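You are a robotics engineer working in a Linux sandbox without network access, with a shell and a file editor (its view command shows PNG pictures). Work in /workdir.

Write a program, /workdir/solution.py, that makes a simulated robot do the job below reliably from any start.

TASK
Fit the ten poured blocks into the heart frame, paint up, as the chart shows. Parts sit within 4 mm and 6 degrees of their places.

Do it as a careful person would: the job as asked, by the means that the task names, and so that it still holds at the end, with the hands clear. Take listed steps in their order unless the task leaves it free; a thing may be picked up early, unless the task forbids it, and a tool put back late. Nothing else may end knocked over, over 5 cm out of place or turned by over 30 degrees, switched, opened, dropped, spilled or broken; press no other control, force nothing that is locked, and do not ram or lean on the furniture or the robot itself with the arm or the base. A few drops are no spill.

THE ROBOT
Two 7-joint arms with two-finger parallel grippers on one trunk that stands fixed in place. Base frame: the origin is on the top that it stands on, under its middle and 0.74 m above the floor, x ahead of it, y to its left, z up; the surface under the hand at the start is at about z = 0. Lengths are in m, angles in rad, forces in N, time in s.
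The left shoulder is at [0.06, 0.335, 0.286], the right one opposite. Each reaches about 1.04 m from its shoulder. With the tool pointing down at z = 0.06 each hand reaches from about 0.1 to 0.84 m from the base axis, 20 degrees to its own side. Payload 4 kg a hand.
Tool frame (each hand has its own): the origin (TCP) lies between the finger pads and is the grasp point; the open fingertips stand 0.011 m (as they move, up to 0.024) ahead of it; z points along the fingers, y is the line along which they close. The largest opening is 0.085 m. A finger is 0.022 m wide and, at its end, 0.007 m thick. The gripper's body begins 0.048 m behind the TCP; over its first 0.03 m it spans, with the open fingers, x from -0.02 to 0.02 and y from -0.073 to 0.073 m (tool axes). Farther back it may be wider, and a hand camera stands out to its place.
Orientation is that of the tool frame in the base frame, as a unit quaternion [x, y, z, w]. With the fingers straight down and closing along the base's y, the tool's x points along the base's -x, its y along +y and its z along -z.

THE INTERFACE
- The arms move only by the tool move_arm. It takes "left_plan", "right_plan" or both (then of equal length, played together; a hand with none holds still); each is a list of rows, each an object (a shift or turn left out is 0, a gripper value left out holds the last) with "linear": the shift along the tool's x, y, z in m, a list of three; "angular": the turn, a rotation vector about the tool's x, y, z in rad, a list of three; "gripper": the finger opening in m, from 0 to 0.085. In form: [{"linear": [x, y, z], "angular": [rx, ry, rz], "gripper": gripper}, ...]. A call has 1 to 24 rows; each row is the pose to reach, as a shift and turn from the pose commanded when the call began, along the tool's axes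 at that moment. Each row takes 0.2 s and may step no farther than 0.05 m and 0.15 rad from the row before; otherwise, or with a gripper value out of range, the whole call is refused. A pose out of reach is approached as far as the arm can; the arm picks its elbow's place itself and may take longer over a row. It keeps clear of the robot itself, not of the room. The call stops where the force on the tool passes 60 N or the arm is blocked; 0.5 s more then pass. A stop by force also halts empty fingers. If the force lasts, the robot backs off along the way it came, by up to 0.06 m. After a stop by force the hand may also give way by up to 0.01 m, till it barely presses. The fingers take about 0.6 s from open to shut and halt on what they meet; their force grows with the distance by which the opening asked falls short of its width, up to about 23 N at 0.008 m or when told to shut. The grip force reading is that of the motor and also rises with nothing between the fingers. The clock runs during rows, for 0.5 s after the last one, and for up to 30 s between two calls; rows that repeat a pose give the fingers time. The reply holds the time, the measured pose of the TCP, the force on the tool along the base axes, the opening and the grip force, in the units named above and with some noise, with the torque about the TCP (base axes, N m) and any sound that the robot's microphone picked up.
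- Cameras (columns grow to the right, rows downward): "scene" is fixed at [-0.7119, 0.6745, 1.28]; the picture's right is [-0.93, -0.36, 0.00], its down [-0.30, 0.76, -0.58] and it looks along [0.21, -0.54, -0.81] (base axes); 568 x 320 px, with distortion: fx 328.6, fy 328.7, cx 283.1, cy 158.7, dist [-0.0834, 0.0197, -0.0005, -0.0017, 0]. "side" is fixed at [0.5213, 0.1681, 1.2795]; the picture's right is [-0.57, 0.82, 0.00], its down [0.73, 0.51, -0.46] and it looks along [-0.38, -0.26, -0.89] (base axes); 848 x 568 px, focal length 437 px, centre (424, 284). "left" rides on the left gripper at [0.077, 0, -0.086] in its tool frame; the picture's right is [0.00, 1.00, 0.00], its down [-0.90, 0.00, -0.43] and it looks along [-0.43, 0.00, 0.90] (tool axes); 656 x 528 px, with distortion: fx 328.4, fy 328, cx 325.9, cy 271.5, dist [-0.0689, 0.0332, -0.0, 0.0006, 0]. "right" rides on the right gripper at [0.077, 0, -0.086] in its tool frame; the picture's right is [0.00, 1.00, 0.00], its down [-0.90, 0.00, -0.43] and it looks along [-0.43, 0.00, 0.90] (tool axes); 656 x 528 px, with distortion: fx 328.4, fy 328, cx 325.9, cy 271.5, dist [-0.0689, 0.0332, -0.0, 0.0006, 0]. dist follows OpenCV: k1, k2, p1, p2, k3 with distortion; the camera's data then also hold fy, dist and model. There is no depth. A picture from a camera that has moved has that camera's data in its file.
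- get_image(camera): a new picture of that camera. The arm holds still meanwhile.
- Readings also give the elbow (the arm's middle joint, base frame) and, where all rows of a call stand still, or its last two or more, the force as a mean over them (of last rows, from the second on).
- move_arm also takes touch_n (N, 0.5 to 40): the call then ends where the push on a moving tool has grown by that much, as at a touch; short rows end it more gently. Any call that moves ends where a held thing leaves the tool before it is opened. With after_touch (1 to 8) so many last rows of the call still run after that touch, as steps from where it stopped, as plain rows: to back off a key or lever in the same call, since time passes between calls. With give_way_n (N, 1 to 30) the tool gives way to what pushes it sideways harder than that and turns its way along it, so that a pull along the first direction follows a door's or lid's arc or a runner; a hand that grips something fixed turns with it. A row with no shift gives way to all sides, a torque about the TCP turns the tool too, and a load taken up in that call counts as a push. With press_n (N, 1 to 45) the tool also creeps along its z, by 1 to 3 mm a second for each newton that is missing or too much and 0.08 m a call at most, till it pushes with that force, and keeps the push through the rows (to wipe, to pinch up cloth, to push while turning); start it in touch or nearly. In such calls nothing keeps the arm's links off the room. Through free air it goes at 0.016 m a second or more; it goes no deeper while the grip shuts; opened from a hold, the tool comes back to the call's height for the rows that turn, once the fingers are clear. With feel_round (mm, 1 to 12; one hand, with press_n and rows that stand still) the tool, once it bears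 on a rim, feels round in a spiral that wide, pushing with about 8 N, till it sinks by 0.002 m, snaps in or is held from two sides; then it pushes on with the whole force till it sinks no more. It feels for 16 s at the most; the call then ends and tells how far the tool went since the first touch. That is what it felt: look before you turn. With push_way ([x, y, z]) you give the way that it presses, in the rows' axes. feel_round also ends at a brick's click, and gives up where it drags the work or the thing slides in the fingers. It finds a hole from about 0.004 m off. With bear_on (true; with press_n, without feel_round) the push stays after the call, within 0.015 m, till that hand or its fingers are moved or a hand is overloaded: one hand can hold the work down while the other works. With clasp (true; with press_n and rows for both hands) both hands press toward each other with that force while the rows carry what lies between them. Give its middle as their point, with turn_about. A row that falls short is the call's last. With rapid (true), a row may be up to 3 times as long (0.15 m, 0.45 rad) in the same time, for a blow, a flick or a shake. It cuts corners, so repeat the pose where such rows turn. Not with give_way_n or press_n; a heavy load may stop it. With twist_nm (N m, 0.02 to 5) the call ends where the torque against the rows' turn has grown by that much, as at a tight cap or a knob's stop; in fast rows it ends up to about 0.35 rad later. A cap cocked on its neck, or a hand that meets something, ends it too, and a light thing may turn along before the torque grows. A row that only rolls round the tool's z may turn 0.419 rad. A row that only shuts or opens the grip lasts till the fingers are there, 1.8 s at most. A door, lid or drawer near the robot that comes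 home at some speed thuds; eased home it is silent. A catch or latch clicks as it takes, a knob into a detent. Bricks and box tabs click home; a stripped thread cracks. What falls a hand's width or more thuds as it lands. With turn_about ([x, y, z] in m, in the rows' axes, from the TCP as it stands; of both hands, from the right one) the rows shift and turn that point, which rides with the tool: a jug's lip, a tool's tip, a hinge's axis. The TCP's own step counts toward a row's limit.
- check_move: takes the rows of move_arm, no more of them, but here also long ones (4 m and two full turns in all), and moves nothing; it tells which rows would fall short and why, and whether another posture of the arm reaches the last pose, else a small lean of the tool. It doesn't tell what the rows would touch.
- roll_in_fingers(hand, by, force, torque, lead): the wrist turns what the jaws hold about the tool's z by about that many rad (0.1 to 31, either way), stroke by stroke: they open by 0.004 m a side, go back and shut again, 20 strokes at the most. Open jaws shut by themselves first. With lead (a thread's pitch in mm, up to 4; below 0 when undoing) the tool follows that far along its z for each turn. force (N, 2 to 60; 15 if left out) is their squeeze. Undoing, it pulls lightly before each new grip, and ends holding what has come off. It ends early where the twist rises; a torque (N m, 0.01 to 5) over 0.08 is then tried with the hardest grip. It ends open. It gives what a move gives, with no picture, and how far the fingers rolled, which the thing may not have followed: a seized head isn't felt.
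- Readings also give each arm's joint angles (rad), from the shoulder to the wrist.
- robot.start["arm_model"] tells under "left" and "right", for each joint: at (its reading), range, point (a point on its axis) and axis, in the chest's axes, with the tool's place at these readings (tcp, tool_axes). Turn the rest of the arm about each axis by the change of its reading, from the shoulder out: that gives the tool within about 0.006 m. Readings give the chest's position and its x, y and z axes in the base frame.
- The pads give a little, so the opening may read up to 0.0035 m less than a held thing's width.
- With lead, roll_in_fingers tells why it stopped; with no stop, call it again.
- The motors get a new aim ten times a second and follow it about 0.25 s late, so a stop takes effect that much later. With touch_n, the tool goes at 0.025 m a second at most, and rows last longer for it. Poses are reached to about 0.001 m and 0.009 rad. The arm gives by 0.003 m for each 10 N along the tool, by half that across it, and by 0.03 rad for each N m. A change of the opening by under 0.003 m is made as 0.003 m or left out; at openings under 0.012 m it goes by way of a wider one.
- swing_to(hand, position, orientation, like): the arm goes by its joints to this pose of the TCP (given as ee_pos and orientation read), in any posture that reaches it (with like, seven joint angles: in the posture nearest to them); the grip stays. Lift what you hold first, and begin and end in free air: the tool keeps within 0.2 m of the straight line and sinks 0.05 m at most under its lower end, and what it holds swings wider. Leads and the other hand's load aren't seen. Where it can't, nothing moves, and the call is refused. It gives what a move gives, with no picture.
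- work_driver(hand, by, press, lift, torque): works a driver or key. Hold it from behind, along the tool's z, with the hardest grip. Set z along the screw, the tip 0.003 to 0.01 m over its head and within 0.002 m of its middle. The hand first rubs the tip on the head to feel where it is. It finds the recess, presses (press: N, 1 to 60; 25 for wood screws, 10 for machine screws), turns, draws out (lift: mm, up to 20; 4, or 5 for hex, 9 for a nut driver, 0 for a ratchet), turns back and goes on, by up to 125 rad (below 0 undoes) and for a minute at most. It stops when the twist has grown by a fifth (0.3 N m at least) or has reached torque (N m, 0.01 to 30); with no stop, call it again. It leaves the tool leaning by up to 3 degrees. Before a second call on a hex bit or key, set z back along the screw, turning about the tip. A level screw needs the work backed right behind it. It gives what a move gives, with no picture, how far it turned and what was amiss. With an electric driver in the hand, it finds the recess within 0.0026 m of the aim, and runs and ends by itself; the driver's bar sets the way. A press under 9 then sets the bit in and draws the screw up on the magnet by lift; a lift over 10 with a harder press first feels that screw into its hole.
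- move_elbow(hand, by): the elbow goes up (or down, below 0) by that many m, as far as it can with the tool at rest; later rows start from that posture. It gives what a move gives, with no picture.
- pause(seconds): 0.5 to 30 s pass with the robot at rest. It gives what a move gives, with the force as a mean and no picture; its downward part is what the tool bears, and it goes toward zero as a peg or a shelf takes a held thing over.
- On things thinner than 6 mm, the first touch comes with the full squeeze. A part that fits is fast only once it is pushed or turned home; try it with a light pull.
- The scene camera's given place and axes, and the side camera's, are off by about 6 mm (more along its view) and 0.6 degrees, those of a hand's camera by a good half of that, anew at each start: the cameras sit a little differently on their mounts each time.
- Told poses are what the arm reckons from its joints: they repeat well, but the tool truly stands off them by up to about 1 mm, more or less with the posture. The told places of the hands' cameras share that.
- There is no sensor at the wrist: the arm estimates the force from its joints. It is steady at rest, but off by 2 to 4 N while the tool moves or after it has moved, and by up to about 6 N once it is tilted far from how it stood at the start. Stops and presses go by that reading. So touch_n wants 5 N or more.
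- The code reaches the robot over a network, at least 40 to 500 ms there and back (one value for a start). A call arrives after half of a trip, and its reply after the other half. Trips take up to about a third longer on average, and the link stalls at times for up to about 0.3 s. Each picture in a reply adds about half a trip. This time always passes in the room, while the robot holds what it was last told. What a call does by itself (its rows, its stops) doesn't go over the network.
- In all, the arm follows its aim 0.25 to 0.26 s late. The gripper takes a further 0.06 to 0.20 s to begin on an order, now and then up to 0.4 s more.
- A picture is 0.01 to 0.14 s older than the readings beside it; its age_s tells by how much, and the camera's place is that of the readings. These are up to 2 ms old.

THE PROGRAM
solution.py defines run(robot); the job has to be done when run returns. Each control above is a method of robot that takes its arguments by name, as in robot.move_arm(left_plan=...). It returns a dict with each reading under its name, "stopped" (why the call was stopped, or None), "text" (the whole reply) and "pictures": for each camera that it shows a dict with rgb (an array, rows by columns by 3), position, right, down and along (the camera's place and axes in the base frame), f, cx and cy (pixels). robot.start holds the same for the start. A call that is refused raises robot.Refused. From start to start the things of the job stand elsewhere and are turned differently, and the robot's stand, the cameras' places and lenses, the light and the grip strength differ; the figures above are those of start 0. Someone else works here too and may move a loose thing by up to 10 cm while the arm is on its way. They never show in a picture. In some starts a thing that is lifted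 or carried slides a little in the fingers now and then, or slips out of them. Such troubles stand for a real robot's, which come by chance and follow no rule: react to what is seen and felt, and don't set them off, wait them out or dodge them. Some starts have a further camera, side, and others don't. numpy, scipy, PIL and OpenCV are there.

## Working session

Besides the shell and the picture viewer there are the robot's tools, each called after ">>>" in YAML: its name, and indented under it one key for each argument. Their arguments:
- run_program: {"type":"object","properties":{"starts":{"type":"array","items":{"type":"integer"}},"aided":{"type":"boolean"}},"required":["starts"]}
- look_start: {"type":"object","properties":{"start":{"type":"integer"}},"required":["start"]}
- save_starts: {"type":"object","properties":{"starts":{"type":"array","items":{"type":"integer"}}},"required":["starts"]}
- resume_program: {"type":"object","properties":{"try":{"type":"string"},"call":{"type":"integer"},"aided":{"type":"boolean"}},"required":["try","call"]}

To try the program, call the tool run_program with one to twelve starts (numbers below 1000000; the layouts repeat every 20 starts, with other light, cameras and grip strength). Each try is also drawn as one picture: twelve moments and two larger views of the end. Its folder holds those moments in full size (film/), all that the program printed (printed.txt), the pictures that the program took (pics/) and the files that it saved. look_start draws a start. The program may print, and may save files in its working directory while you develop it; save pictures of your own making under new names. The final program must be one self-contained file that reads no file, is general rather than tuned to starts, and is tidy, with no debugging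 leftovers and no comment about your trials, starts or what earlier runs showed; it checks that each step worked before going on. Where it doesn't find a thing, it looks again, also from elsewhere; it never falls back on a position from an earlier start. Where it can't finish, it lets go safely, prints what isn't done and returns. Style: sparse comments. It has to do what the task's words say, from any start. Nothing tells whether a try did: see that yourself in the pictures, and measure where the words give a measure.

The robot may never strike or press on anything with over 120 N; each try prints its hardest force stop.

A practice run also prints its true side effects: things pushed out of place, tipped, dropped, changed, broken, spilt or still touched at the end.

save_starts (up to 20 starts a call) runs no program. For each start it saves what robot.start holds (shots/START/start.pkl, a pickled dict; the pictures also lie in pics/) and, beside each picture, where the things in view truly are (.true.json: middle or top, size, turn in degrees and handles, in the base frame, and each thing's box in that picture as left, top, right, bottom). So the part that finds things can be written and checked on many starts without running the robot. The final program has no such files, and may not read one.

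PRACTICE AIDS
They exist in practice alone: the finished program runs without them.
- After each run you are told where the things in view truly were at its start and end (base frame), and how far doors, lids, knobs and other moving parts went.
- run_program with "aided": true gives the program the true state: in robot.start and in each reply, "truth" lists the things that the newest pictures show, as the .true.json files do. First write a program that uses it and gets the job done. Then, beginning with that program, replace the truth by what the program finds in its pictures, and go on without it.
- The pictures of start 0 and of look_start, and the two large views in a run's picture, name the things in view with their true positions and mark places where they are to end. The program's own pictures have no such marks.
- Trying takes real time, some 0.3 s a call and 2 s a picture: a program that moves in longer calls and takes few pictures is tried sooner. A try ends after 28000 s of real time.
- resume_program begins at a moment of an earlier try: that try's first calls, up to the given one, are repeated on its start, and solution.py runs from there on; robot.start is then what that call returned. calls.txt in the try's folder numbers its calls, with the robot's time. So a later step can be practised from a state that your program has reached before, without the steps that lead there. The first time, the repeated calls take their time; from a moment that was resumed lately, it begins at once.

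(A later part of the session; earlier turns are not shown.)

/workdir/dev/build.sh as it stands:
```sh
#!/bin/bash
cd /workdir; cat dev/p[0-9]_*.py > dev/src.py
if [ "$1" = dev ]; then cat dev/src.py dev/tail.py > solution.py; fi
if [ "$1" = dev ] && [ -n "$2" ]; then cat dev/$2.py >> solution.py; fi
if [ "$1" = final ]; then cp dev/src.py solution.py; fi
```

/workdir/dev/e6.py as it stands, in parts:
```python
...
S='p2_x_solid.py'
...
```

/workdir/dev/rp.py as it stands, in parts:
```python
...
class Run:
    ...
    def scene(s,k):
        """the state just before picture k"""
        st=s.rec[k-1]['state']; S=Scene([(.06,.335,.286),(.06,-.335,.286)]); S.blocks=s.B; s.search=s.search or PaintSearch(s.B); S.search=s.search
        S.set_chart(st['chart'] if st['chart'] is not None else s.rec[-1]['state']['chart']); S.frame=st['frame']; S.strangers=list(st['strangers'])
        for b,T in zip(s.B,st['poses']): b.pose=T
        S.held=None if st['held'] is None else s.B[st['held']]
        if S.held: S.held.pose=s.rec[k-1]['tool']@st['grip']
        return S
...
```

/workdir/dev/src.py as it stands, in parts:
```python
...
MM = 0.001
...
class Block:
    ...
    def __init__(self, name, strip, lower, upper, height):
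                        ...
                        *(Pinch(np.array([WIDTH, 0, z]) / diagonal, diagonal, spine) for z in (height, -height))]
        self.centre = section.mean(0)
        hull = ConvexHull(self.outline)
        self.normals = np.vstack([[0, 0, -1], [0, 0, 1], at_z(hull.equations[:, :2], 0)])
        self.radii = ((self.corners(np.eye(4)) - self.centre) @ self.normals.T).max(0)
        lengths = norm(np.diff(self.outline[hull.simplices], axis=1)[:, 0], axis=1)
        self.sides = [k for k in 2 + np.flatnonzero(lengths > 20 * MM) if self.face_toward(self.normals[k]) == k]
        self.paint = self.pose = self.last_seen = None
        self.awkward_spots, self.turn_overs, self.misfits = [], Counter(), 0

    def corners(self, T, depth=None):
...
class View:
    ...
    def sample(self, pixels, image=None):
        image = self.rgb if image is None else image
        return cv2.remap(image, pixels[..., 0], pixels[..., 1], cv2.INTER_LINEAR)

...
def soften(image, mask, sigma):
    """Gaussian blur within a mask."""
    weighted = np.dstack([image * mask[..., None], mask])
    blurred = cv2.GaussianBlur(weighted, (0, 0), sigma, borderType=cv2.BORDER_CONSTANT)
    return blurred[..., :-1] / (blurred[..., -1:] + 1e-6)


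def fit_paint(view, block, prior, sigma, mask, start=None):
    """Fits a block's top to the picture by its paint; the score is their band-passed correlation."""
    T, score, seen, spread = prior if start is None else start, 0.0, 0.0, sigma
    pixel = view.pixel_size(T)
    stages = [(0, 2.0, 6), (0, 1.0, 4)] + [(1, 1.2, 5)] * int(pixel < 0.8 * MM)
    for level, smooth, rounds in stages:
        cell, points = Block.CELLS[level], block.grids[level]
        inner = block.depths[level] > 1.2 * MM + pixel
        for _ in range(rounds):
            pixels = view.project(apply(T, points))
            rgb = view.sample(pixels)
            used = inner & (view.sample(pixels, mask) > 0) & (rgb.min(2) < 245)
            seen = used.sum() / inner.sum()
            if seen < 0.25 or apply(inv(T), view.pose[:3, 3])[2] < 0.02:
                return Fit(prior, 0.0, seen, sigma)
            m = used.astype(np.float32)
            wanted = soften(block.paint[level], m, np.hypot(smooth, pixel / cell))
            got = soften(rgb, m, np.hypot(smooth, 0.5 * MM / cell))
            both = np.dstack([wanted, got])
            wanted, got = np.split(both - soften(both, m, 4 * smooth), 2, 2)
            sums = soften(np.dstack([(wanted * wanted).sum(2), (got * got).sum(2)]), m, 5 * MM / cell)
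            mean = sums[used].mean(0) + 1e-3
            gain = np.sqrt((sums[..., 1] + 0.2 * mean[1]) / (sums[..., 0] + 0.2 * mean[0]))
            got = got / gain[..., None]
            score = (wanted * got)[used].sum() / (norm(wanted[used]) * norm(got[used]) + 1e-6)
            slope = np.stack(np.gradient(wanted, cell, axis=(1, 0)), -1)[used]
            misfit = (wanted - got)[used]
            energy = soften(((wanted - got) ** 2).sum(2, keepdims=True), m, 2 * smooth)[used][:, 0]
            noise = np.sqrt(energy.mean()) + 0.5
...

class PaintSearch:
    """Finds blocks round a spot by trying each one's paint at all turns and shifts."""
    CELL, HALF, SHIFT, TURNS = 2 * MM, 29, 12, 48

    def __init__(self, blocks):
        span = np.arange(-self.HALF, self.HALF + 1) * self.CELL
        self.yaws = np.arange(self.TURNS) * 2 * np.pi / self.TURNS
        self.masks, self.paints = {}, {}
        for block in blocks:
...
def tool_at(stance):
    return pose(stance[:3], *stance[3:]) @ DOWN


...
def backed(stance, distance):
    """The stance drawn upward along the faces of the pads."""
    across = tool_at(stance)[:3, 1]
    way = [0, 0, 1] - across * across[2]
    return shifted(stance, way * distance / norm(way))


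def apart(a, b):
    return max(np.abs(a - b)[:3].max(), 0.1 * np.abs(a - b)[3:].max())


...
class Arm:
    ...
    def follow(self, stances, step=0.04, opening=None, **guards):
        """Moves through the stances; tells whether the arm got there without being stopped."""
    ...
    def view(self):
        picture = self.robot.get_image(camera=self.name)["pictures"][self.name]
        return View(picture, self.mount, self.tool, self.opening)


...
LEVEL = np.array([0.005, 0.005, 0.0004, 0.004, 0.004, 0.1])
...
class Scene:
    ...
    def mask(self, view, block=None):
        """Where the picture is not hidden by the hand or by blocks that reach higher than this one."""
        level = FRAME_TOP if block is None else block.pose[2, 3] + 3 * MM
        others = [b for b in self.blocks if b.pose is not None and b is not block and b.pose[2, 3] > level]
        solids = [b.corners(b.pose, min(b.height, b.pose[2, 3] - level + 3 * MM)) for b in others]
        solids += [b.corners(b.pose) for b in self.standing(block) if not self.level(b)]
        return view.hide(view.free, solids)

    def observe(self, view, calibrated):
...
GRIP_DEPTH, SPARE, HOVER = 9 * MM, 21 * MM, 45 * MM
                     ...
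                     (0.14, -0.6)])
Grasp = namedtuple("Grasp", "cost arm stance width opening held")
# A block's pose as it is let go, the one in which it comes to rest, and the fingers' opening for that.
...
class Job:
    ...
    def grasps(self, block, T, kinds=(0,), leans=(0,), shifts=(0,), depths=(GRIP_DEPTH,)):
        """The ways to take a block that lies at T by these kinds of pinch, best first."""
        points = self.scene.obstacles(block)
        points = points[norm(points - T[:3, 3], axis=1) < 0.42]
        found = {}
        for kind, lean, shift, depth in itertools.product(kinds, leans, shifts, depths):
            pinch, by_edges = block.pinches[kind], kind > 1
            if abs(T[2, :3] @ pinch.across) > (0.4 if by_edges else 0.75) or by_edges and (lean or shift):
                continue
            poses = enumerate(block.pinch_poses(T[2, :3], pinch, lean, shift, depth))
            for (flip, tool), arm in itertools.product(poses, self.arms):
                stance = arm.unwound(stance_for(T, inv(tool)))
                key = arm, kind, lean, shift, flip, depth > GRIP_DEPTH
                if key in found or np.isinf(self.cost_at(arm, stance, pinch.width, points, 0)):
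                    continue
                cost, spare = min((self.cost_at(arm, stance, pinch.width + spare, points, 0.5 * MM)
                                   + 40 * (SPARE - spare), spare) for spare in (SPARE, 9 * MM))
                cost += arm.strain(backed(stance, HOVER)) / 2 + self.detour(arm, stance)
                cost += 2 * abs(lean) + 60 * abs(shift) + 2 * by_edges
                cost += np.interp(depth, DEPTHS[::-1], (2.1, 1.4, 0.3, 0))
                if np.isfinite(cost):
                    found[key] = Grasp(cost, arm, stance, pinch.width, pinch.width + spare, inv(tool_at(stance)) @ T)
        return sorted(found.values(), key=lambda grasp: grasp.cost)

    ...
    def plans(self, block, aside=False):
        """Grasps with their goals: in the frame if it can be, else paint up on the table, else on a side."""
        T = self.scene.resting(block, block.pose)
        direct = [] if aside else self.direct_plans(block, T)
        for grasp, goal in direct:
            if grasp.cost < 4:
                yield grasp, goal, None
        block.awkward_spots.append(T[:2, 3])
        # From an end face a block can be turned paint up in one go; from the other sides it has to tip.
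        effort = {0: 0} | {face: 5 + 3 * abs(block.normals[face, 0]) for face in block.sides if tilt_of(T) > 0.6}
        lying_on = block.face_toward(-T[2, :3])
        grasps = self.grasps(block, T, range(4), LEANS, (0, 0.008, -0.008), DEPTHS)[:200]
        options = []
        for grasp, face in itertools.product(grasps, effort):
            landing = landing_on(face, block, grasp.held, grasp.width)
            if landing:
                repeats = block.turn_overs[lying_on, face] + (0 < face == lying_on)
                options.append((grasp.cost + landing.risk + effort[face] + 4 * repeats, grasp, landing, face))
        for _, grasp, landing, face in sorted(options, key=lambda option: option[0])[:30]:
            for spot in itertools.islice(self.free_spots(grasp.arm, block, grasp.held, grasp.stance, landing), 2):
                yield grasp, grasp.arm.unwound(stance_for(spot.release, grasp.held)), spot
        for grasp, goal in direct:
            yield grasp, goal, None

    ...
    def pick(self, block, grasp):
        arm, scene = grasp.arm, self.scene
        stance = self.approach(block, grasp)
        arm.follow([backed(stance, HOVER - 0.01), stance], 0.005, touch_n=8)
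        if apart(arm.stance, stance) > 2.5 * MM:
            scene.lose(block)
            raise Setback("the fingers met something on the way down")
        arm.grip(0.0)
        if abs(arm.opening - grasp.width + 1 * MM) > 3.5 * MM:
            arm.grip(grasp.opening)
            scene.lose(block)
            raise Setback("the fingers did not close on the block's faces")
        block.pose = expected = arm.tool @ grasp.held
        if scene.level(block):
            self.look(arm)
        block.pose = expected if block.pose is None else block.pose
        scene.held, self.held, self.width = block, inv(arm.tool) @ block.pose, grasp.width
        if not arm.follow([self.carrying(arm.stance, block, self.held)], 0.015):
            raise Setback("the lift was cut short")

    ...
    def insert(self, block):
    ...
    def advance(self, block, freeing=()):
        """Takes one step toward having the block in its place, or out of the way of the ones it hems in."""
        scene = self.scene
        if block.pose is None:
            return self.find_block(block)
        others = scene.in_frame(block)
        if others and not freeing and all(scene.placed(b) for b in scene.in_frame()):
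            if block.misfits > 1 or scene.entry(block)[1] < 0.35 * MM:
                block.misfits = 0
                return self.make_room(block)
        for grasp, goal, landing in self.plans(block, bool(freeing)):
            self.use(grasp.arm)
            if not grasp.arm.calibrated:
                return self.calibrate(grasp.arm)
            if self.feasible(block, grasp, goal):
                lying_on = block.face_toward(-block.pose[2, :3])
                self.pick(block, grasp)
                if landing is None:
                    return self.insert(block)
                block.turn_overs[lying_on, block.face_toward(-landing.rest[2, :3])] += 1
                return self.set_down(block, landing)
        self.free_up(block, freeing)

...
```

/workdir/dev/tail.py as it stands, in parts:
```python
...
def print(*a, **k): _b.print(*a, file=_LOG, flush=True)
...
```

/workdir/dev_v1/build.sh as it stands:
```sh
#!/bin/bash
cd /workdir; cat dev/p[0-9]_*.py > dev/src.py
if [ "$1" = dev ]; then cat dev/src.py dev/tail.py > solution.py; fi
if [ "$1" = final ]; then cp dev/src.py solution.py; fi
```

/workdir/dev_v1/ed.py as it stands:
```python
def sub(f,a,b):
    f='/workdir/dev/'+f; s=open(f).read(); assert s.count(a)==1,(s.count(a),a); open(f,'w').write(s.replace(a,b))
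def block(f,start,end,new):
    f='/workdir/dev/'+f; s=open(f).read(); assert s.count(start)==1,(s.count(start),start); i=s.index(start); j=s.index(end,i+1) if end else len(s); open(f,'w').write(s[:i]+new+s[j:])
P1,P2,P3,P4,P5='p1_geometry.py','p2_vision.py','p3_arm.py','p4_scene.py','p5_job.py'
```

```bash
cd /workdir && python3 - <<'E'
import sys; sys.path.insert(0,'dev')
from ed import *
sub(P2,'''def fit_paint(view, block, prior, sigma, mask, start=None):
    """Fits a block's top to the picture by its paint; the score is their band-passed correlation."""
    T, score, seen, spread = prior if start is None else start, 0.0, 0.0, sigma
''','''def match_paint(view, block, prior, sigma, mask, start, hues_only):
    """Moves a block's top till its paint matches the picture; the score is their band-passed correlation."""
    T, score, seen, spread = start, 0.0, 0.0, sigma
''')
sub(P2,'''            used = inner & (view.sample(pixels, mask) > 0) & (rgb.min(2) < 245)
''','''            glare = cv2.dilate(rgb.min(2), np.ones((int(4.5 * MM / cell),) * 2)) > 225 if hues_only else rgb.min(2) > 244
            used = inner & (view.sample(pixels, mask) > 0) & ~glare
'''.replace('''            glare = cv2.dilate(rgb.min(2), np.ones((int(4.5 * MM / cell),) * 2)) > 225 if hues_only else rgb.min(2) > 244
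''','''            glare = cv2.dilate(rgb.min(2), halo) > 225 if hues_only else rgb.min(2) > 244
'''))
sub(P2,'''        inner = block.depths[level] > 1.2 * MM + pixel
''','''        inner, halo = block.depths[level] > 1.2 * MM + pixel, np.ones((int(4.6 * MM / cell),) * 2)
''')
sub(P2,'''            sums = soften(np.dstack([(wanted * wanted)''','''            if hues_only:
                wanted, got = (colours - colours.mean(2, keepdims=True) for colours in (wanted, got))
            sums = soften(np.dstack([(wanted * wanted)''')
sub(P2,'''class PaintSearch:''','''def fit_paint(view, block, prior, sigma, mask, start=None):
    """Fits a block's top by its paint; where glare or shade spoils the match, by its hues alone."""
    match = partial(match_paint, view, block, prior, sigma, mask, prior if start is None else start)
    fit = match(False)
    if fit.score > 0.88 or fit.seen < 0.25:
        return fit
    by_hues = match(True)
    return by_hues if by_hues.score > max(fit.score, 0.72) else fit


class PaintSearch:''')
sub(P1,'''        self.awkward_spots, self.turn_overs, self.misfits = [], Counter(), 0
''','''        self.awkward_spots, self.grasps_tried, self.turn_overs, self.misfits = [], Counter(), Counter(), 0
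''')
sub(P5,'''Grasp = namedtuple("Grasp", "cost arm stance width opening held")''','''Grasp = namedtuple("Grasp", "cost arm flip stance width opening held")''')
sub(P5,'''                    found[key] = Grasp(cost, arm, stance, pinch.width, pinch.width + spare, inv(tool_at(stance)) @ T)
''','''                    held = inv(tool_at(stance)) @ T
                    found[key] = Grasp(cost, arm, flip, stance, pinch.width, pinch.width + spare, held)
''')
sub(P5,'''        for grasp, goal in direct:
            if grasp.cost < 4:''','''        direct.sort(key=lambda plan: plan[0].cost + block.grasps_tried[plan[0].arm, plan[0].flip])
        for grasp, goal in direct:
            if grasp.cost < 4:''')
sub(P5,'''                self.pick(block, grasp)
                if landing is None:''','''                block.grasps_tried[grasp.arm, grasp.flip] += landing is None
                self.pick(block, grasp)
                if landing is None:''')
sub(P5,'''        arm.follow([backed(stance, HOVER - 0.01), stance], 0.005, touch_n=8)
        if apart''','''        untouched = arm.follow([backed(stance, HOVER - 0.01), stance], 0.005, touch_n=8)
        if untouched and apart(arm.stance, stance) > 2 * MM:
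            arm.follow([stance], 0.002, touch_n=6)
        if apart''')
E
dev/build.sh dev; awk 'length>120' dev/src.py; grep -n "def match_paint" -A50 dev/src.py | head -60; cat > /tmp/t.py <<'E'
import sys; sys.path.insert(0,'dev')
from rp import *
for n,k,i in (('18/11',11,0),('18/11',12,0),('18/19',76,0),('13/7',14,0),('18/9',43,0)):
    r=Run(n); S=r.scene(k); v=r.view(k); b=S.blocks[i]; f=fit_paint(v,b,b.pose,LEVEL,S.mask(v,b)); print(n,k,f.score,f.seen)
# survey replay: what is identified from the first pictures vs the run's own later poses
for n in ['18/11','18/12','18/15','18/18','18/19','18/9','13/4','13/5','13/7','13/10','13/13','13/14','13/16','13/17','17/0','17/2','17/3','17/6']:
    r=Run(n); ref=r.rec[5]['state']['poses']; S=r.scene(6); S.frame=None; S.strangers=[]
    for b in S.blocks: b.pose=b.last_seen=None
    t=time.time()
    for k in range(1,5): S.observe(r.view(k),False)
    print(n,'%.1fs'%(time.time()-t),[('-' if b.pose is None else 'NEW' if T is None else round(norm((b.pose-T)[:2,3])*1e3)) for b,T in zip(S.blocks,ref)])
E
timeout 550 python3 /tmp/t.py
```

```text
412:def match_paint(view, block, prior, sigma, mask, start, hues_only):
413-    """Moves a block's top till its paint matches the picture; the score is their band-passed correlation."""
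414-    T, score, seen, spread = start, 0.0, 0.0, sigma
415-    pixel = view.pixel_size(T)
416-    stages = [(0, 2.0, 6), (0, 1.0, 4)] + [(1, 1.2, 5)] * int(pixel < 0.8 * MM)
417-    for level, smooth, rounds in stages:
418-        cell, points = Block.CELLS[level], block.grids[level]
419-        inner, halo = block.depths[level] > 1.2 * MM + pixel, np.ones((int(4.6 * MM / cell),) * 2)
420-        for _ in range(rounds):
421-            pixels = view.project(apply(T, points))
422-            rgb = view.sample(pixels)
423-            glare = cv2.dilate(rgb.min(2), halo) > 225 if hues_only else rgb.min(2) > 244
424-            used = inner & (view.sample(pixels, mask) > 0) & ~glare
425-            seen = used.sum() / inner.sum()
426-            if seen < 0.25 or apply(inv(T), view.pose[:3, 3])[2] < 0.02:
427-                return Fit(prior, 0.0, seen, sigma)
428-            m = used.astype(np.float32)
429-            wanted = soften(block.paint[level], m, np.hypot(smooth, pixel / cell))
430-            got = soften(rgb, m, np.hypot(smooth, 0.5 * MM / cell))
431-            both = np.dstack([wanted, got])
432-            wanted, got = np.split(both - soften(both, m, 4 * smooth), 2, 2)
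433-            if hues_only:
434-                wanted, got = (colours - colours.mean(2, keepdims=True) for colours in (wanted, got))
435-            sums = soften(np.dstack([(wanted * wanted).sum(2), (got * got).sum(2)]), m, 5 * MM / cell)
436-            mean = sums[used].mean(0) + 1e-3
437-            gain = np.sqrt((sums[..., 1] + 0.2 * mean[1]) / (sums[..., 0] + 0.2 * mean[0]))
438-            got = got / gain[..., None]
439-            score = (wanted * got)[used].sum() / (norm(wanted[used]) * norm(got[used]) + 1e-6)
440-            slope = np.stack(np.gradient(wanted, cell, axis=(1, 0)), -1)[used]
441-            misfit = (wanted - got)[used]
442-            energy = soften(((wanted - got) ** 2).sum(2, keepdims=True), m, 2 * smooth)[used][:, 0]
443-            noise = np.sqrt(energy.mean()) + 0.5
444-            weight = np.repeat(1 / (1 + energy / (2 * noise) ** 2), 3) / (noise * 6 * smooth) ** 2
445-            J = (slope @ plane_motion(view, T, points[used])).reshape(-1, 6)
446-            T, step, spread = step_toward(T, prior, sigma, J, misfit.ravel(), weight)
447-            if np.abs(step * [1, 1, 1, 0.04, 0.04, 0.04]).max() < 0.06 * cell * smooth:
448-                break
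449-        if score < 0.4:
450-            break
451-    return Fit(T, float(score), seen, spread)
452-
453-
454-def fit_paint(view, block, prior, sigma, mask, start=None):
455-    """Fits a block's top by its paint; where glare or shade spoils the match, by its hues alone."""
456-    match = partial(match_paint, view, block, prior, sigma, mask, prior if start is None else start)
457-    fit = match(False)
458-    if fit.score > 0.88 or fit.seen < 0.25:
459-        return fit
460-    by_hues = match(True)
461-    return by_hues if by_hues.score > max(fit.score, 0.72) else fit
462-
18/11 11 0.875832736492157 0.8213793103448276
18/11 12 0.792272686958313 0.9982758620689656
18/19 76 0.8174300789833069 0.8415402567094515
13/7 14 0.8383352160453796 0.7950245269796776
18/9 43 0.9357815384864807 0.8043478260869565
18/11 3.0s [0, 0, 0, 0, 0, 0, 0, 0, 0, 0]
18/12 3.0s [0, 0, 0, 0, 0, 0, 0, 0, 0, 0]
18/15 3.1s [0, 0, 0, 0, 0, 0, 0, 0, 0, 0]
18/18 3.0s [0, 0, 0, 0, 0, 0, 0, 0, 0, 0]
18/19 3.1s [0, 0, 0, 0, 0, 0, 0, 0, 0, 0]
18/9 3.2s [0, 0, 0, 0, 0, 0, 0, 0, 0, 0]
13/4 3.5s [0, 0, 0, 0, 0, 0, 0, 0, 0, 0]
13/5 3.5s [0, 0, 0, 0, 0, 0, 0, '-', 0, 0]
13/7 3.1s [0, 0, 0, 0, 0, 0, 0, 0, 0, 0]
13/10 2.9s [0, 0, 0, 0, 0, 0, 0, 0, 0, 0]
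13/13 2.8s [0, 0, 0, 0, 0, 0, 0, 0, 0, 0]
13/14 2.9s [0, 0, 0, 0, 0, 0, 0, 0, 0, 0]
13/16 2.8s [0, 0, 0, 0, 0, 0, 0, 0, 0, 0]
13/17 3.1s [0, 0, 0, 0, 0, 0, 0, 0, 0, 0]
17/0 3.3s [0, 0, 0, 0, 0, 0, 0, 0, 0, 0]
17/2 3.6s [0, 0, 0, 0, 0, 0, 0, 0, 0, 0]
17/3 3.0s [0, 0, 0, 0, 0, 0, 0, 0, 0, 0]
17/6 3.1s [0, 0, 0, 0, 0, 0, 0, 0, 0, 0]
```

>>> run_program:
  starts: [20,21,22,23,24,25,26,27,28,29]

```text
start 20: the program ran to its end; ended at 470 s after 225 calls; force stops 0; side effects: none; picture: runs/019_start20/film.png
truly, at the start (base frame, m): heart frame middle [0.368, -0.21, 0.015], turned -89.0 degrees; low poured block middle [0.455, -0.499, 0.01], turned 166.0 degrees; medium poured block middle [0.221, 0.171, 0.016], turned -110.0 degrees; medium poured block middle [0.374, -0.555, 0.016], turned -150.0 degrees; medium poured block middle [0.367, -0.036, 0.016], turned 33.0 degrees; tall poured block middle [0.22, -0.533, 0.021], turned 31.0 degrees; tall poured block middle [0.253, 0.0, 0.021], turned 22.0 degrees; medium poured block middle [0.198, -0.219, 0.016], turned -139.0 degrees; medium poured block middle [0.46, -0.012, 0.016], turned 109.0 degrees; medium poured block middle [0.3, -0.466, 0.016], turned 18.0 degrees; low poured block middle [0.546, 0.095, 0.01], turned -70.0 degrees; heart chart middle [0.631, -0.199, 0.133], turned -90.0 degrees
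truly, at the end (base frame, m): heart frame middle [0.368, -0.21, 0.015], turned -89.0 degrees; low poured block middle [0.392, -0.137, 0.03], turned -89.0 degrees; medium poured block middle [0.339, -0.174, 0.036], turned -89.0 degrees; medium poured block middle [0.389, -0.173, 0.036], turned -90.0 degrees; medium poured block middle [0.427, -0.172, 0.036], turned -90.0 degrees; tall poured block middle [0.333, -0.211, 0.041], turned -89.0 degrees; tall poured block middle [0.405, -0.211, 0.041], turned -89.0 degrees; medium poured block middle [0.339, -0.247, 0.036], turned -89.0 degrees; medium poured block middle [0.385, -0.247, 0.036], turned -89.0 degrees; medium poured block middle [0.424, -0.247, 0.036], turned -90.0 degrees; low poured block middle [0.394, -0.282, 0.03], turned -89.0 degrees; heart chart middle [0.631, -0.199, 0.133], turned -90.0 degrees
left low block: the block is not where it was
upper left medium block: the lift was cut short
All ten blocks are in their places.
robot time 469 real 357 cpu 24 pics 72

start 21: the program ran to its end; ended at 519 s after 270 calls; force stops 0; side effects: none; picture: runs/019_start21/film.png
truly, at the start (base frame, m): heart frame middle [0.368, 0.1, 0.015], turned -90.0 degrees; low poured block middle [0.111, -0.069, 0.01], turned -146.0 degrees; medium poured block middle [0.16, 0.245, 0.016], turned 140.0 degrees; medium poured block middle [0.542, -0.174, 0.016], turned 123.0 degrees; medium poured block middle [0.44, 0.302, 0.016], turned 71.0 degrees; tall poured block middle [0.365, -0.103, 0.021], turned -102.0 degrees; tall poured block middle [0.323, 0.516, 0.021], turned 18.0 degrees; medium poured block middle [0.161, 0.111, 0.016], turned 172.0 degrees; medium poured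 block middle [0.287, 0.331, 0.016], turned 26.0 degrees; medium poured block middle [0.278, -0.176, 0.016], turned 136.0 degrees; low poured block middle [0.535, 0.449, 0.01], turned -162.0 degrees; heart chart middle [0.617, 0.115, 0.133], turned -94.0 degrees
truly, at the end (base frame, m): heart frame middle [0.368, 0.1, 0.015], turned -90.0 degrees; low poured block middle [0.393, 0.172, 0.03], turned -90.0 degrees; medium poured block middle [0.339, 0.137, 0.036], turned -90.0 degrees; medium poured block middle [0.39, 0.137, 0.036], turned -90.0 degrees; medium poured block middle [0.427, 0.137, 0.036], turned -90.0 degrees; tall poured block middle [0.334, 0.1, 0.041], turned -90.0 degrees; tall poured block middle [0.406, 0.1, 0.041], turned -90.0 degrees; medium poured block middle [0.339, 0.063, 0.036], turned -90.0 degrees; medium poured block middle [0.384, 0.063, 0.036], turned -90.0 degrees; medium poured block middle [0.424, 0.063, 0.036], turned -90.0 degrees; low poured block middle [0.393, 0.028, 0.03], turned -90.0 degrees; heart chart middle [0.617, 0.115, 0.133], turned -94.0 degrees; red collar middle [0.278, -0.525, 0.006], turned -90.0 degrees; steel stopper middle [0.411, -0.514, 0.04], turned -90.0 degrees; yellow collar middle [0.268, -0.46, 0.006], turned -90.0 degrees; teal collar middle [0.341, -0.525, 0.006], turned -90.0 degrees
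upper left medium block: the move was cut short
All ten blocks are in their places.
robot time 519 real 407 cpu 33 pics 81

start 22: the program ran to its end; ended at 304 s after 203 calls; force stops 0; side effects: none; picture: runs/019_start22/film.png
truly, at the start (base frame, m): heart frame middle [0.388, -0.176, 0.015], turned 13.0 degrees; low poured block middle [0.44, -0.405, 0.01], turned -32.0 degrees; medium poured block middle [0.135, -0.008, 0.016], turned -121.0 degrees; medium poured block middle [0.294, -0.531, 0.016], turned 60.0 degrees; medium poured block middle [0.273, 0.007, 0.016], turned 37.0 degrees; tall poured block middle [0.094, -0.454, 0.021], turned -1.0 degrees; tall poured block middle [0.164, 0.119, 0.021], turned -139.0 degrees; medium poured block middle [0.499, -0.518, 0.016], turned 130.0 degrees; medium poured block middle [0.276, 0.097, 0.016], turned 67.0 degrees; medium poured block middle [0.341, -0.443, 0.016], turned -139.0 degrees; low poured block middle [0.516, 0.131, 0.01], turned 167.0 degrees; heart chart middle [0.632, -0.2, 0.133], turned -90.0 degrees
truly, at the end (base frame, m): heart frame middle [0.388, -0.176, 0.015], turned 13.0 degrees; low poured block middle [0.311, -0.167, 0.03], turned 12.0 degrees; medium poured block middle [0.358, -0.212, 0.036], turned 12.0 degrees; medium poured block middle [0.347, -0.163, 0.036], turned 12.0 degrees; medium poured block middle [0.339, -0.126, 0.036], turned 13.0 degrees; tall poured block middle [0.395, -0.21, 0.041], turned 12.0 degrees; tall poured block middle [0.379, -0.139, 0.041], turned 13.0 degrees; medium poured block middle [0.431, -0.198, 0.036], turned 13.0 degrees; medium poured block middle [0.42, -0.152, 0.036], turned 13.0 degrees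; medium poured block middle [0.411, -0.113, 0.036], turned 12.0 degrees; low poured block middle [0.453, -0.135, 0.03], turned 13.0 degrees; heart chart middle [0.632, -0.2, 0.133], turned -90.0 degrees
All ten blocks are in their places.
robot time 304 real 271 cpu 20 pics 67

start 23: the program ran to its end; ended at 366 s after 223 calls; force stops 0; side effects: none; picture: runs/019_start23/film.png
truly, at the start (base frame, m): heart frame middle [0.39, -0.202, 0.015], turned -90.0 degrees; low poured block middle [0.488, -0.407, 0.01], turned -12.0 degrees; medium poured block middle [0.217, 0.139, 0.016], turned -47.0 degrees; medium poured block middle [0.332, -0.438, 0.016], turned 71.0 degrees; medium poured block middle [0.203, -0.173, 0.016], turned 75.0 degrees; tall poured block middle [0.191, -0.483, 0.021], turned -52.0 degrees; tall poured block middle [0.393, -0.042, 0.021], turned 89.0 degrees; medium poured block middle [0.172, -0.353, 0.016], turned 13.0 degrees; medium poured block middle [0.144, 0.031, 0.016], turned -6.0 degrees; medium poured block middle [0.308, -0.367, 0.016], turned 167.0 degrees; low poured block middle [0.419, 0.148, 0.01], turned -136.0 degrees; heart chart middle [0.619, -0.125, 0.133], turned -90.0 degrees
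truly, at the end (base frame, m): heart frame middle [0.39, -0.202, 0.015], turned -90.0 degrees; low poured block middle [0.416, -0.129, 0.03], turned -91.0 degrees; medium poured block middle [0.361, -0.164, 0.036], turned -90.0 degrees; medium poured block middle [0.412, -0.165, 0.036], turned -91.0 degrees; medium poured block middle [0.449, -0.165, 0.036], turned -91.0 degrees; tall poured block middle [0.357, -0.202, 0.041], turned -90.0 degrees; tall poured block middle [0.428, -0.202, 0.041], turned -90.0 degrees; medium poured block middle [0.361, -0.238, 0.036], turned -90.0 degrees; medium poured block middle [0.407, -0.239, 0.036], turned -90.0 degrees; medium poured block middle [0.447, -0.239, 0.036], turned -91.0 degrees; low poured block middle [0.415, -0.274, 0.03], turned -90.0 degrees; heart chart middle [0.619, -0.125, 0.133], turned -90.0 degrees
All ten blocks are in their places.
robot time 366 real 323 cpu 26 pics 72

start 24: the program ran to its end; ended at 440 s after 266 calls; force stops 0; side effects: none; picture: runs/019_start24/film.png
truly, at the start (base frame, m): heart frame middle [0.332, 0.003, 0.015], turned -94.0 degrees; low poured block middle [0.366, -0.19, 0.01], turned 172.0 degrees; medium poured block middle [0.33, 0.338, 0.016], turned -119.0 degrees; medium poured block middle [0.563, -0.27, 0.016], turned -160.0 degrees; medium poured block middle [0.299, 0.195, 0.016], turned 90.0 degrees; tall poured block middle [0.428, -0.373, 0.021], turned -64.0 degrees; tall poured block middle [0.094, -0.088, 0.021], turned -107.0 degrees; medium poured block middle [0.12, -0.177, 0.016], turned 117.0 degrees; medium poured block middle [0.098, 0.184, 0.016], turned -27.0 degrees; medium poured block middle [0.435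, -0.268, 0.016], turned -155.0 degrees; low poured block middle [0.422, 0.278, 0.01], turned 174.0 degrees; heart chart middle [0.586, -0.008, 0.133], turned -90.0 degrees
truly, at the end (base frame, m): heart frame middle [0.332, 0.003, 0.015], turned -94.0 degrees; low poured block middle [0.362, 0.073, 0.03], turned -94.0 degrees; medium poured block middle [0.306, 0.042, 0.036], turned -94.0 degrees; medium poured block middle [0.356, 0.038, 0.036], turned -94.0 degrees; medium poured block middle [0.393, 0.036, 0.036], turned -94.0 degrees; tall poured block middle [0.299, 0.005, 0.041], turned -94.0 degrees; tall poured block middle [0.369, 0.001, 0.041], turned -94.0 degrees; medium poured block middle [0.299, -0.032, 0.036], turned -94.0 degrees; medium poured block middle [0.345, -0.035, 0.036], turned -94.0 degrees; medium poured block middle [0.385, -0.038, 0.036], turned -94.0 degrees; low poured block middle [0.352, -0.071, 0.03], turned -94.0 degrees; heart chart middle [0.586, -0.008, 0.133], turned -90.0 degrees
upper right medium block: the move was cut short
All ten blocks are in their places.
robot time 440 real 358 cpu 26 pics 82

start 25: the program ran to its end; ended at 461 s after 260 calls; force stops 0; side effects: none; picture: runs/019_start25/film.png
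truly, at the start (base frame, m): heart frame middle [0.343, -0.065, 0.015], turned -88.0 degrees; low poured block middle [0.307, -0.356, 0.01], turned -138.0 degrees; medium poured block middle [0.403, 0.33, 0.016], turned -69.0 degrees; medium poured block middle [0.41, -0.302, 0.016], turned 47.0 degrees; medium poured block middle [0.219, 0.11, 0.016], turned -152.0 degrees; tall poured block middle [0.119, -0.179, 0.021], turned -153.0 degrees; tall poured block middle [0.097, 0.087, 0.021], turned -174.0 degrees; medium poured block middle [0.002, -0.179, 0.016], turned -108.0 degrees; medium poured block middle [0.019, 0.127, 0.016], turned 130.0 degrees; medium poured block middle [0.301, -0.253, 0.016], turned 101.0 degrees; low poured block middle [0.405, 0.198, 0.01], turned 165.0 degrees; heart chart middle [0.578, -0.038, 0.133], turned -89.0 degrees
truly, at the end (base frame, m): heart frame middle [0.343, -0.065, 0.015], turned -88.0 degrees; low poured block middle [0.365, 0.009, 0.03], turned -88.0 degrees; medium poured block middle [0.313, -0.029, 0.036], turned -87.0 degrees; medium poured block middle [0.364, -0.027, 0.036], turned -87.0 degrees; medium poured block middle [0.401, -0.025, 0.036], turned -87.0 degrees; tall poured block middle [0.31, -0.066, 0.041], turned -87.0 degrees; tall poured block middle [0.381, -0.063, 0.041], turned -87.0 degrees; medium poured block middle [0.316, -0.103, 0.036], turned -87.0 degrees; medium poured block middle [0.361, -0.101, 0.036], turned -87.0 degrees; medium poured block middle [0.401, -0.099, 0.036], turned -87.0 degrees; low poured block middle [0.372, -0.136, 0.03], turned -87.0 degrees; heart chart middle [0.578, -0.038, 0.133], turned -89.0 degrees
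All ten blocks are in their places.
robot time 461 real 387 cpu 29 pics 79

start 26: the program ran to its end; ended at 428 s after 270 calls; force stops 0; side effects: none; picture: runs/019_start26/film.png
truly, at the start (base frame, m): heart frame middle [0.402, -0.107, 0.015], turned -92.0 degrees; low poured block middle [0.507, -0.391, 0.01], turned 177.0 degrees; medium poured block middle [0.223, 0.148, 0.016], turned -149.0 degrees; medium poured block middle [0.376, -0.451, 0.016], turned -6.0 degrees; medium poured block middle [0.377, 0.228, 0.016], turned 42.0 degrees; tall poured block middle [0.257, -0.378, 0.021], turned 46.0 degrees; tall poured block middle [0.12, 0.009, 0.021], turned 13.0 degrees; medium poured block middle [0.139, -0.18, 0.016], turned 138.0 degrees; medium poured block middle [0.476, 0.254, 0.016], turned 146.0 degrees; medium poured block middle [0.331, -0.279, 0.016], turned 16.0 degrees; low poured block middle [0.427, 0.084, 0.01], turned -40.0 degrees; heart chart middle [0.629, -0.043, 0.133], turned -91.0 degrees
truly, at the end (base frame, m): heart frame middle [0.402, -0.107, 0.015], turned -92.0 degrees; low poured block middle [0.43, -0.035, 0.03], turned -92.0 degrees; medium poured block middle [0.375, -0.069, 0.036], turned -92.0 degrees; medium poured block middle [0.425, -0.071, 0.036], turned -92.0 degrees; medium poured block middle [0.463, -0.072, 0.036], turned -92.0 degrees; tall poured block middle [0.368, -0.106, 0.041], turned -92.0 degrees; tall poured block middle [0.44, -0.108, 0.041], turned -92.0 degrees; medium poured block middle [0.371, -0.143, 0.036], turned -92.0 degrees; medium poured block middle [0.417, -0.145, 0.036], turned -91.0 degrees; medium poured block middle [0.457, -0.146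, 0.036], turned -92.0 degrees; low poured block middle [0.425, -0.18, 0.03], turned -92.0 degrees; heart chart middle [0.629, -0.043, 0.133], turned -91.0 degrees
upper tall block: the move was cut short
lower tall block: the lift was cut short
All ten blocks are in their places.
robot time 428 real 375 cpu 28 pics 83

start 27: the program ran to its end; ended at 446 s after 257 calls; force stops 0; side effects: none; picture: runs/019_start27/film.png
truly, at the start (base frame, m): heart frame middle [0.41, -0.207, 0.015], turned -92.0 degrees; low poured block middle [0.392, -0.446, 0.01], turned 19.0 degrees; medium poured block middle [0.27, 0.014, 0.016], turned -18.0 degrees; medium poured block middle [0.534, -0.551, 0.016], turned 78.0 degrees; medium poured block middle [0.265, 0.187, 0.016], turned -53.0 degrees; tall poured block middle [0.213, -0.439, 0.021], turned 153.0 degrees; tall poured block middle [0.234, -0.137, 0.021], turned -161.0 degrees; medium poured block middle [0.169, -0.296, 0.016], turned -166.0 degrees; medium poured block middle [0.509, 0.147, 0.016], turned 158.0 degrees; medium poured block middle [0.29, -0.379, 0.016], turned -12.0 degrees; low poured block middle [0.453, 0.004, 0.01], turned 169.0 degrees; heart chart middle [0.628, -0.234, 0.133], turned -90.0 degrees
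truly, at the end (base frame, m): heart frame middle [0.41, -0.207, 0.015], turned -92.0 degrees; low poured block middle [0.439, -0.136, 0.03], turned -93.0 degrees; medium poured block middle [0.383, -0.169, 0.036], turned -92.0 degrees; medium poured block middle [0.433, -0.171, 0.036], turned -93.0 degrees; medium poured block middle [0.471, -0.173, 0.036], turned -92.0 degrees; tall poured block middle [0.377, -0.205, 0.041], turned -92.0 degrees; tall poured block middle [0.448, -0.209, 0.041], turned -92.0 degrees; medium poured block middle [0.378, -0.243, 0.036], turned -93.0 degrees; medium poured block middle [0.425, -0.245, 0.036], turned -92.0 degrees; medium poured block middle [0.465, -0.247, 0.036], turned -92.0 degrees; low poured block middle [0.432, -0.281, 0.03], turned -92.0 degrees; heart chart middle [0.628, -0.234, 0.133], turned -90.0 degrees
All ten blocks are in their places.
robot time 446 real 371 cpu 33 pics 80

start 28: the program ran to its end; ended at 440 s after 276 calls; force stops 0; side effects: none; picture: runs/019_start28/film.png
truly, at the start (base frame, m): heart frame middle [0.293, -0.085, 0.015], turned 80.0 degrees; low poured block middle [0.386, -0.462, 0.01], turned 145.0 degrees; medium poured block middle [0.095, 0.15, 0.016], turned 105.0 degrees; medium poured block middle [0.178, -0.282, 0.016], turned 172.0 degrees; medium poured block middle [0.211, 0.131, 0.016], turned 24.0 degrees; tall poured block middle [0.249, -0.406, 0.021], turned 137.0 degrees; tall poured block middle [0.335, 0.26, 0.021], turned 25.0 degrees; medium poured block middle [0.096, -0.064, 0.016], turned -174.0 degrees; medium poured block middle [0.25, 0.284, 0.016], turned -167.0 degrees; medium poured block middle [0.345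, -0.288, 0.016], turned 149.0 degrees; low poured block middle [0.318, 0.125, 0.01], turned -177.0 degrees; heart chart middle [0.526, -0.07, 0.133], turned -90.0 degrees
truly, at the end (base frame, m): heart frame middle [0.293, -0.085, 0.015], turned 80.0 degrees; low poured block middle [0.255, -0.152, 0.03], turned 79.0 degrees; medium poured block middle [0.315, -0.127, 0.036], turned 79.0 degrees; medium poured block middle [0.265, -0.118, 0.036], turned 79.0 degrees; medium poured block middle [0.228, -0.11, 0.036], turned 79.0 degrees; tall poured block middle [0.327, -0.091, 0.041], turned 80.0 degrees; tall poured block middle [0.256, -0.078, 0.041], turned 79.0 degrees; medium poured block middle [0.329, -0.055, 0.036], turned 79.0 degrees; medium poured block middle [0.284, -0.046, 0.036], turned 80.0 degrees; medium poured block middle [0.245, -0.039, 0.036], turned 79.0 degrees; low poured block middle [0.282, -0.01, 0.03], turned 80.0 degrees; heart chart middle [0.526, -0.07, 0.133], turned -90.0 degrees
right low block: the fingers met something on the way down
upper tall block: the move was cut short
All ten blocks are in their places.
robot time 440 real 388 cpu 32 pics 85

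start 29: the program ran to its end; ended at 471 s after 231 calls; force stops 0; side effects: none; picture: runs/019_start29/film.png
truly, at the start (base frame, m): heart frame middle [0.328, -0.122, 0.015], turned -114.0 degrees; low poured block middle [0.535, -0.435, 0.01], turned -21.0 degrees; medium poured block middle [0.24, 0.083, 0.016], turned 80.0 degrees; medium poured block middle [0.29, -0.342, 0.016], turned -174.0 degrees; medium poured block middle [0.337, 0.133, 0.016], turned 146.0 degrees; tall poured block middle [0.373, -0.38, 0.021], turned -163.0 degrees; tall poured block middle [0.135, -0.049, 0.021], turned 174.0 degrees; medium poured block middle [0.188, -0.337, 0.016], turned 173.0 degrees; medium poured block middle [0.15, 0.108, 0.016], turned 75.0 degrees; medium poured block middle [0.298, -0.481, 0.016], turned 52.0 degrees; low poured block middle [0.429, 0.11, 0.01], turned -16.0 degrees; heart chart middle [0.582, -0.15, 0.133], turned -90.0 degrees
truly, at the end (base frame, m): heart frame middle [0.328, -0.122, 0.015], turned -114.0 degrees; low poured block middle [0.38, -0.066, 0.03], turned -114.0 degrees; medium poured block middle [0.317, -0.076, 0.036], turned -114.0 degrees; medium poured block middle [0.363, -0.098, 0.036], turned -114.0 degrees; medium poured block middle [0.397, -0.112, 0.036], turned -114.0 degrees; tall poured block middle [0.297, -0.107, 0.041], turned -114.0 degrees; tall poured block middle [0.363, -0.137, 0.041], turned -114.0 degrees; medium poured block middle [0.285, -0.143, 0.036], turned -114.0 degrees; medium poured block middle [0.328, -0.162, 0.036], turned -113.0 degrees; medium poured block middle [0.365, -0.178, 0.036], turned -114.0 degrees; low poured block middle [0.322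, -0.198, 0.03], turned -114.0 degrees; heart chart middle [0.582, -0.15, 0.133], turned -90.0 degrees
All ten blocks are in their places.
robot time 471 real 376 cpu 32 pics 73
```

```bash
cd /workdir; grep -B6 -A7 "not where it was" runs/019_start20/log.txt | grep -v "entry\|plan " | cut -c1-170; grep -B7 -A7 "met something" runs/019_start28/log.txt | grep -v "entry\|plan " | cut -c1-170; grep -h "STOP" runs/019_start*/log.txt | cut -c1-90 | sed 's/row [0-9]*//; s/(.* hand)//' | sort | uniq -c; grep -h "held False" runs/019*/log.txt | wc -l
```

```text
  in frame: 1(0.9 -0.5 0.1 -0.1°)
== c40 t88 block 0 left low block [ 455.94 -508.05   20.  ]
  c42 t94 r -> (455.9 -508.1 79.0 | -4.965 0.000 0.00) err [-0.24 -0.65 -2.01  1.12 -6.84  2.29] F [0.2, 0.6, 0.3] w55.9 q3567 0.5 -0.4 0.7 -1.0 e0.62 
  pic15 frame False (367.0 -210.1 29.6 -1.559) fit 0.00/0.00 missing [0] measured [3, 5] strangers [(0.51, -0.52), (0.51, -0.46)] low  0:-0.64/1.00 0:-0.54/1.00 0:0.31/0.
left low block: the block is not where it was
  RECOVER
  c44 t97 r -> (455.7 -508.7 150.0 | -4.963 -0.007 0.00) err [ 0.1   0.6   0.6   1.59  1.23 -1.59] F [0.0, 0.0, -0.5] w55.9 q3567 0.5 -0.3 0.9 -1.1 e0.65 
  c45 grip 56.0 -> 55.9
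  pic16 frame False (367.0 -210.1 29.6 -1.559) fit 0.00/0.06 missing [] measured [0, 3, 5] strangers [] low  0:0.20/0.93
== c46 t99 block 0 left low block [ 518.72 -489.75   19.73]
== c23 t44 block 1 right low block [316.93 122.52  20.03]
  elbow right dt1.9 [ 1.49  0.27  0.86  2.05 -0.26  0.93 -1.59] [0.0779, -0.212, 0.6899] None
  c27 t52 r -> (316.9 122.5 79.0 | -1.504 0.000 0.00) err [-0.13  0.28  0.59  5.25 -0.1   2.83] F [-1.8, -0.5, 0.4] w56.6 q3567 -0.0 0.0 0.8 0.6 e0.60 
  pic10 frame False (293.6 -85.0 29.3 1.394) fit 0.87/0.19 missing [] measured [1, 2] strangers [] low 
   STOP stopped in row 10 (right hand): the force on the tool changed by as much as | []
  c29 t55 r -> (317.7 121.6 34.0 | -1.510 0.000 0.00) err [ 0.63  0.18  5.39  0.33  5.83 -5.48] F [-1.1, -1.1, 3.5] w56.6 q3567 -0.0 0.0 0.8 0.6 e0.58 FAILED
right low block: the fingers met something on the way down
  RECOVER
  c30 t58 r -> (318.3 121.8 150.0 | -1.510 0.006 -0.01) err [-0.8   0.9   0.1   0.01 -0.09  2.83] F [-0.1, 0.7, 0.9] w56.6 q3567 -0.0 0.0 1.0 0.6 e0.62 
  c31 grip 56.0 -> 56.6
  pic11 frame False (293.6 -85.0 29.3 1.394) fit 0.81/0.53 missing [] measured [1, 2] strangers [] low  1:0.20/1.00
== c32 t59 block 1 right low block [270.54 168.94  20.34]
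  c35 t66 r -> (270.5 168.9 79.0 | -4.548 0.000 0.00) err [-0.04 -0.54 -0.91  2.69  2.82  0.24] F [-2.3, -1.8, 2.0] w56.6 q3567 0.7 -0.6 1.0 -2.1 e0.55 
      4    STOP stopped in  : the force on the tool changed by as much as  | []
      2    STOP stopped in  : the force on the tool changed by as much as | []
      4    STOP stopped in  : the held thing left the tool; the commanded  | []
      2    STOP stopped in  : the held thing left the tool; the commanded p | []
14
```

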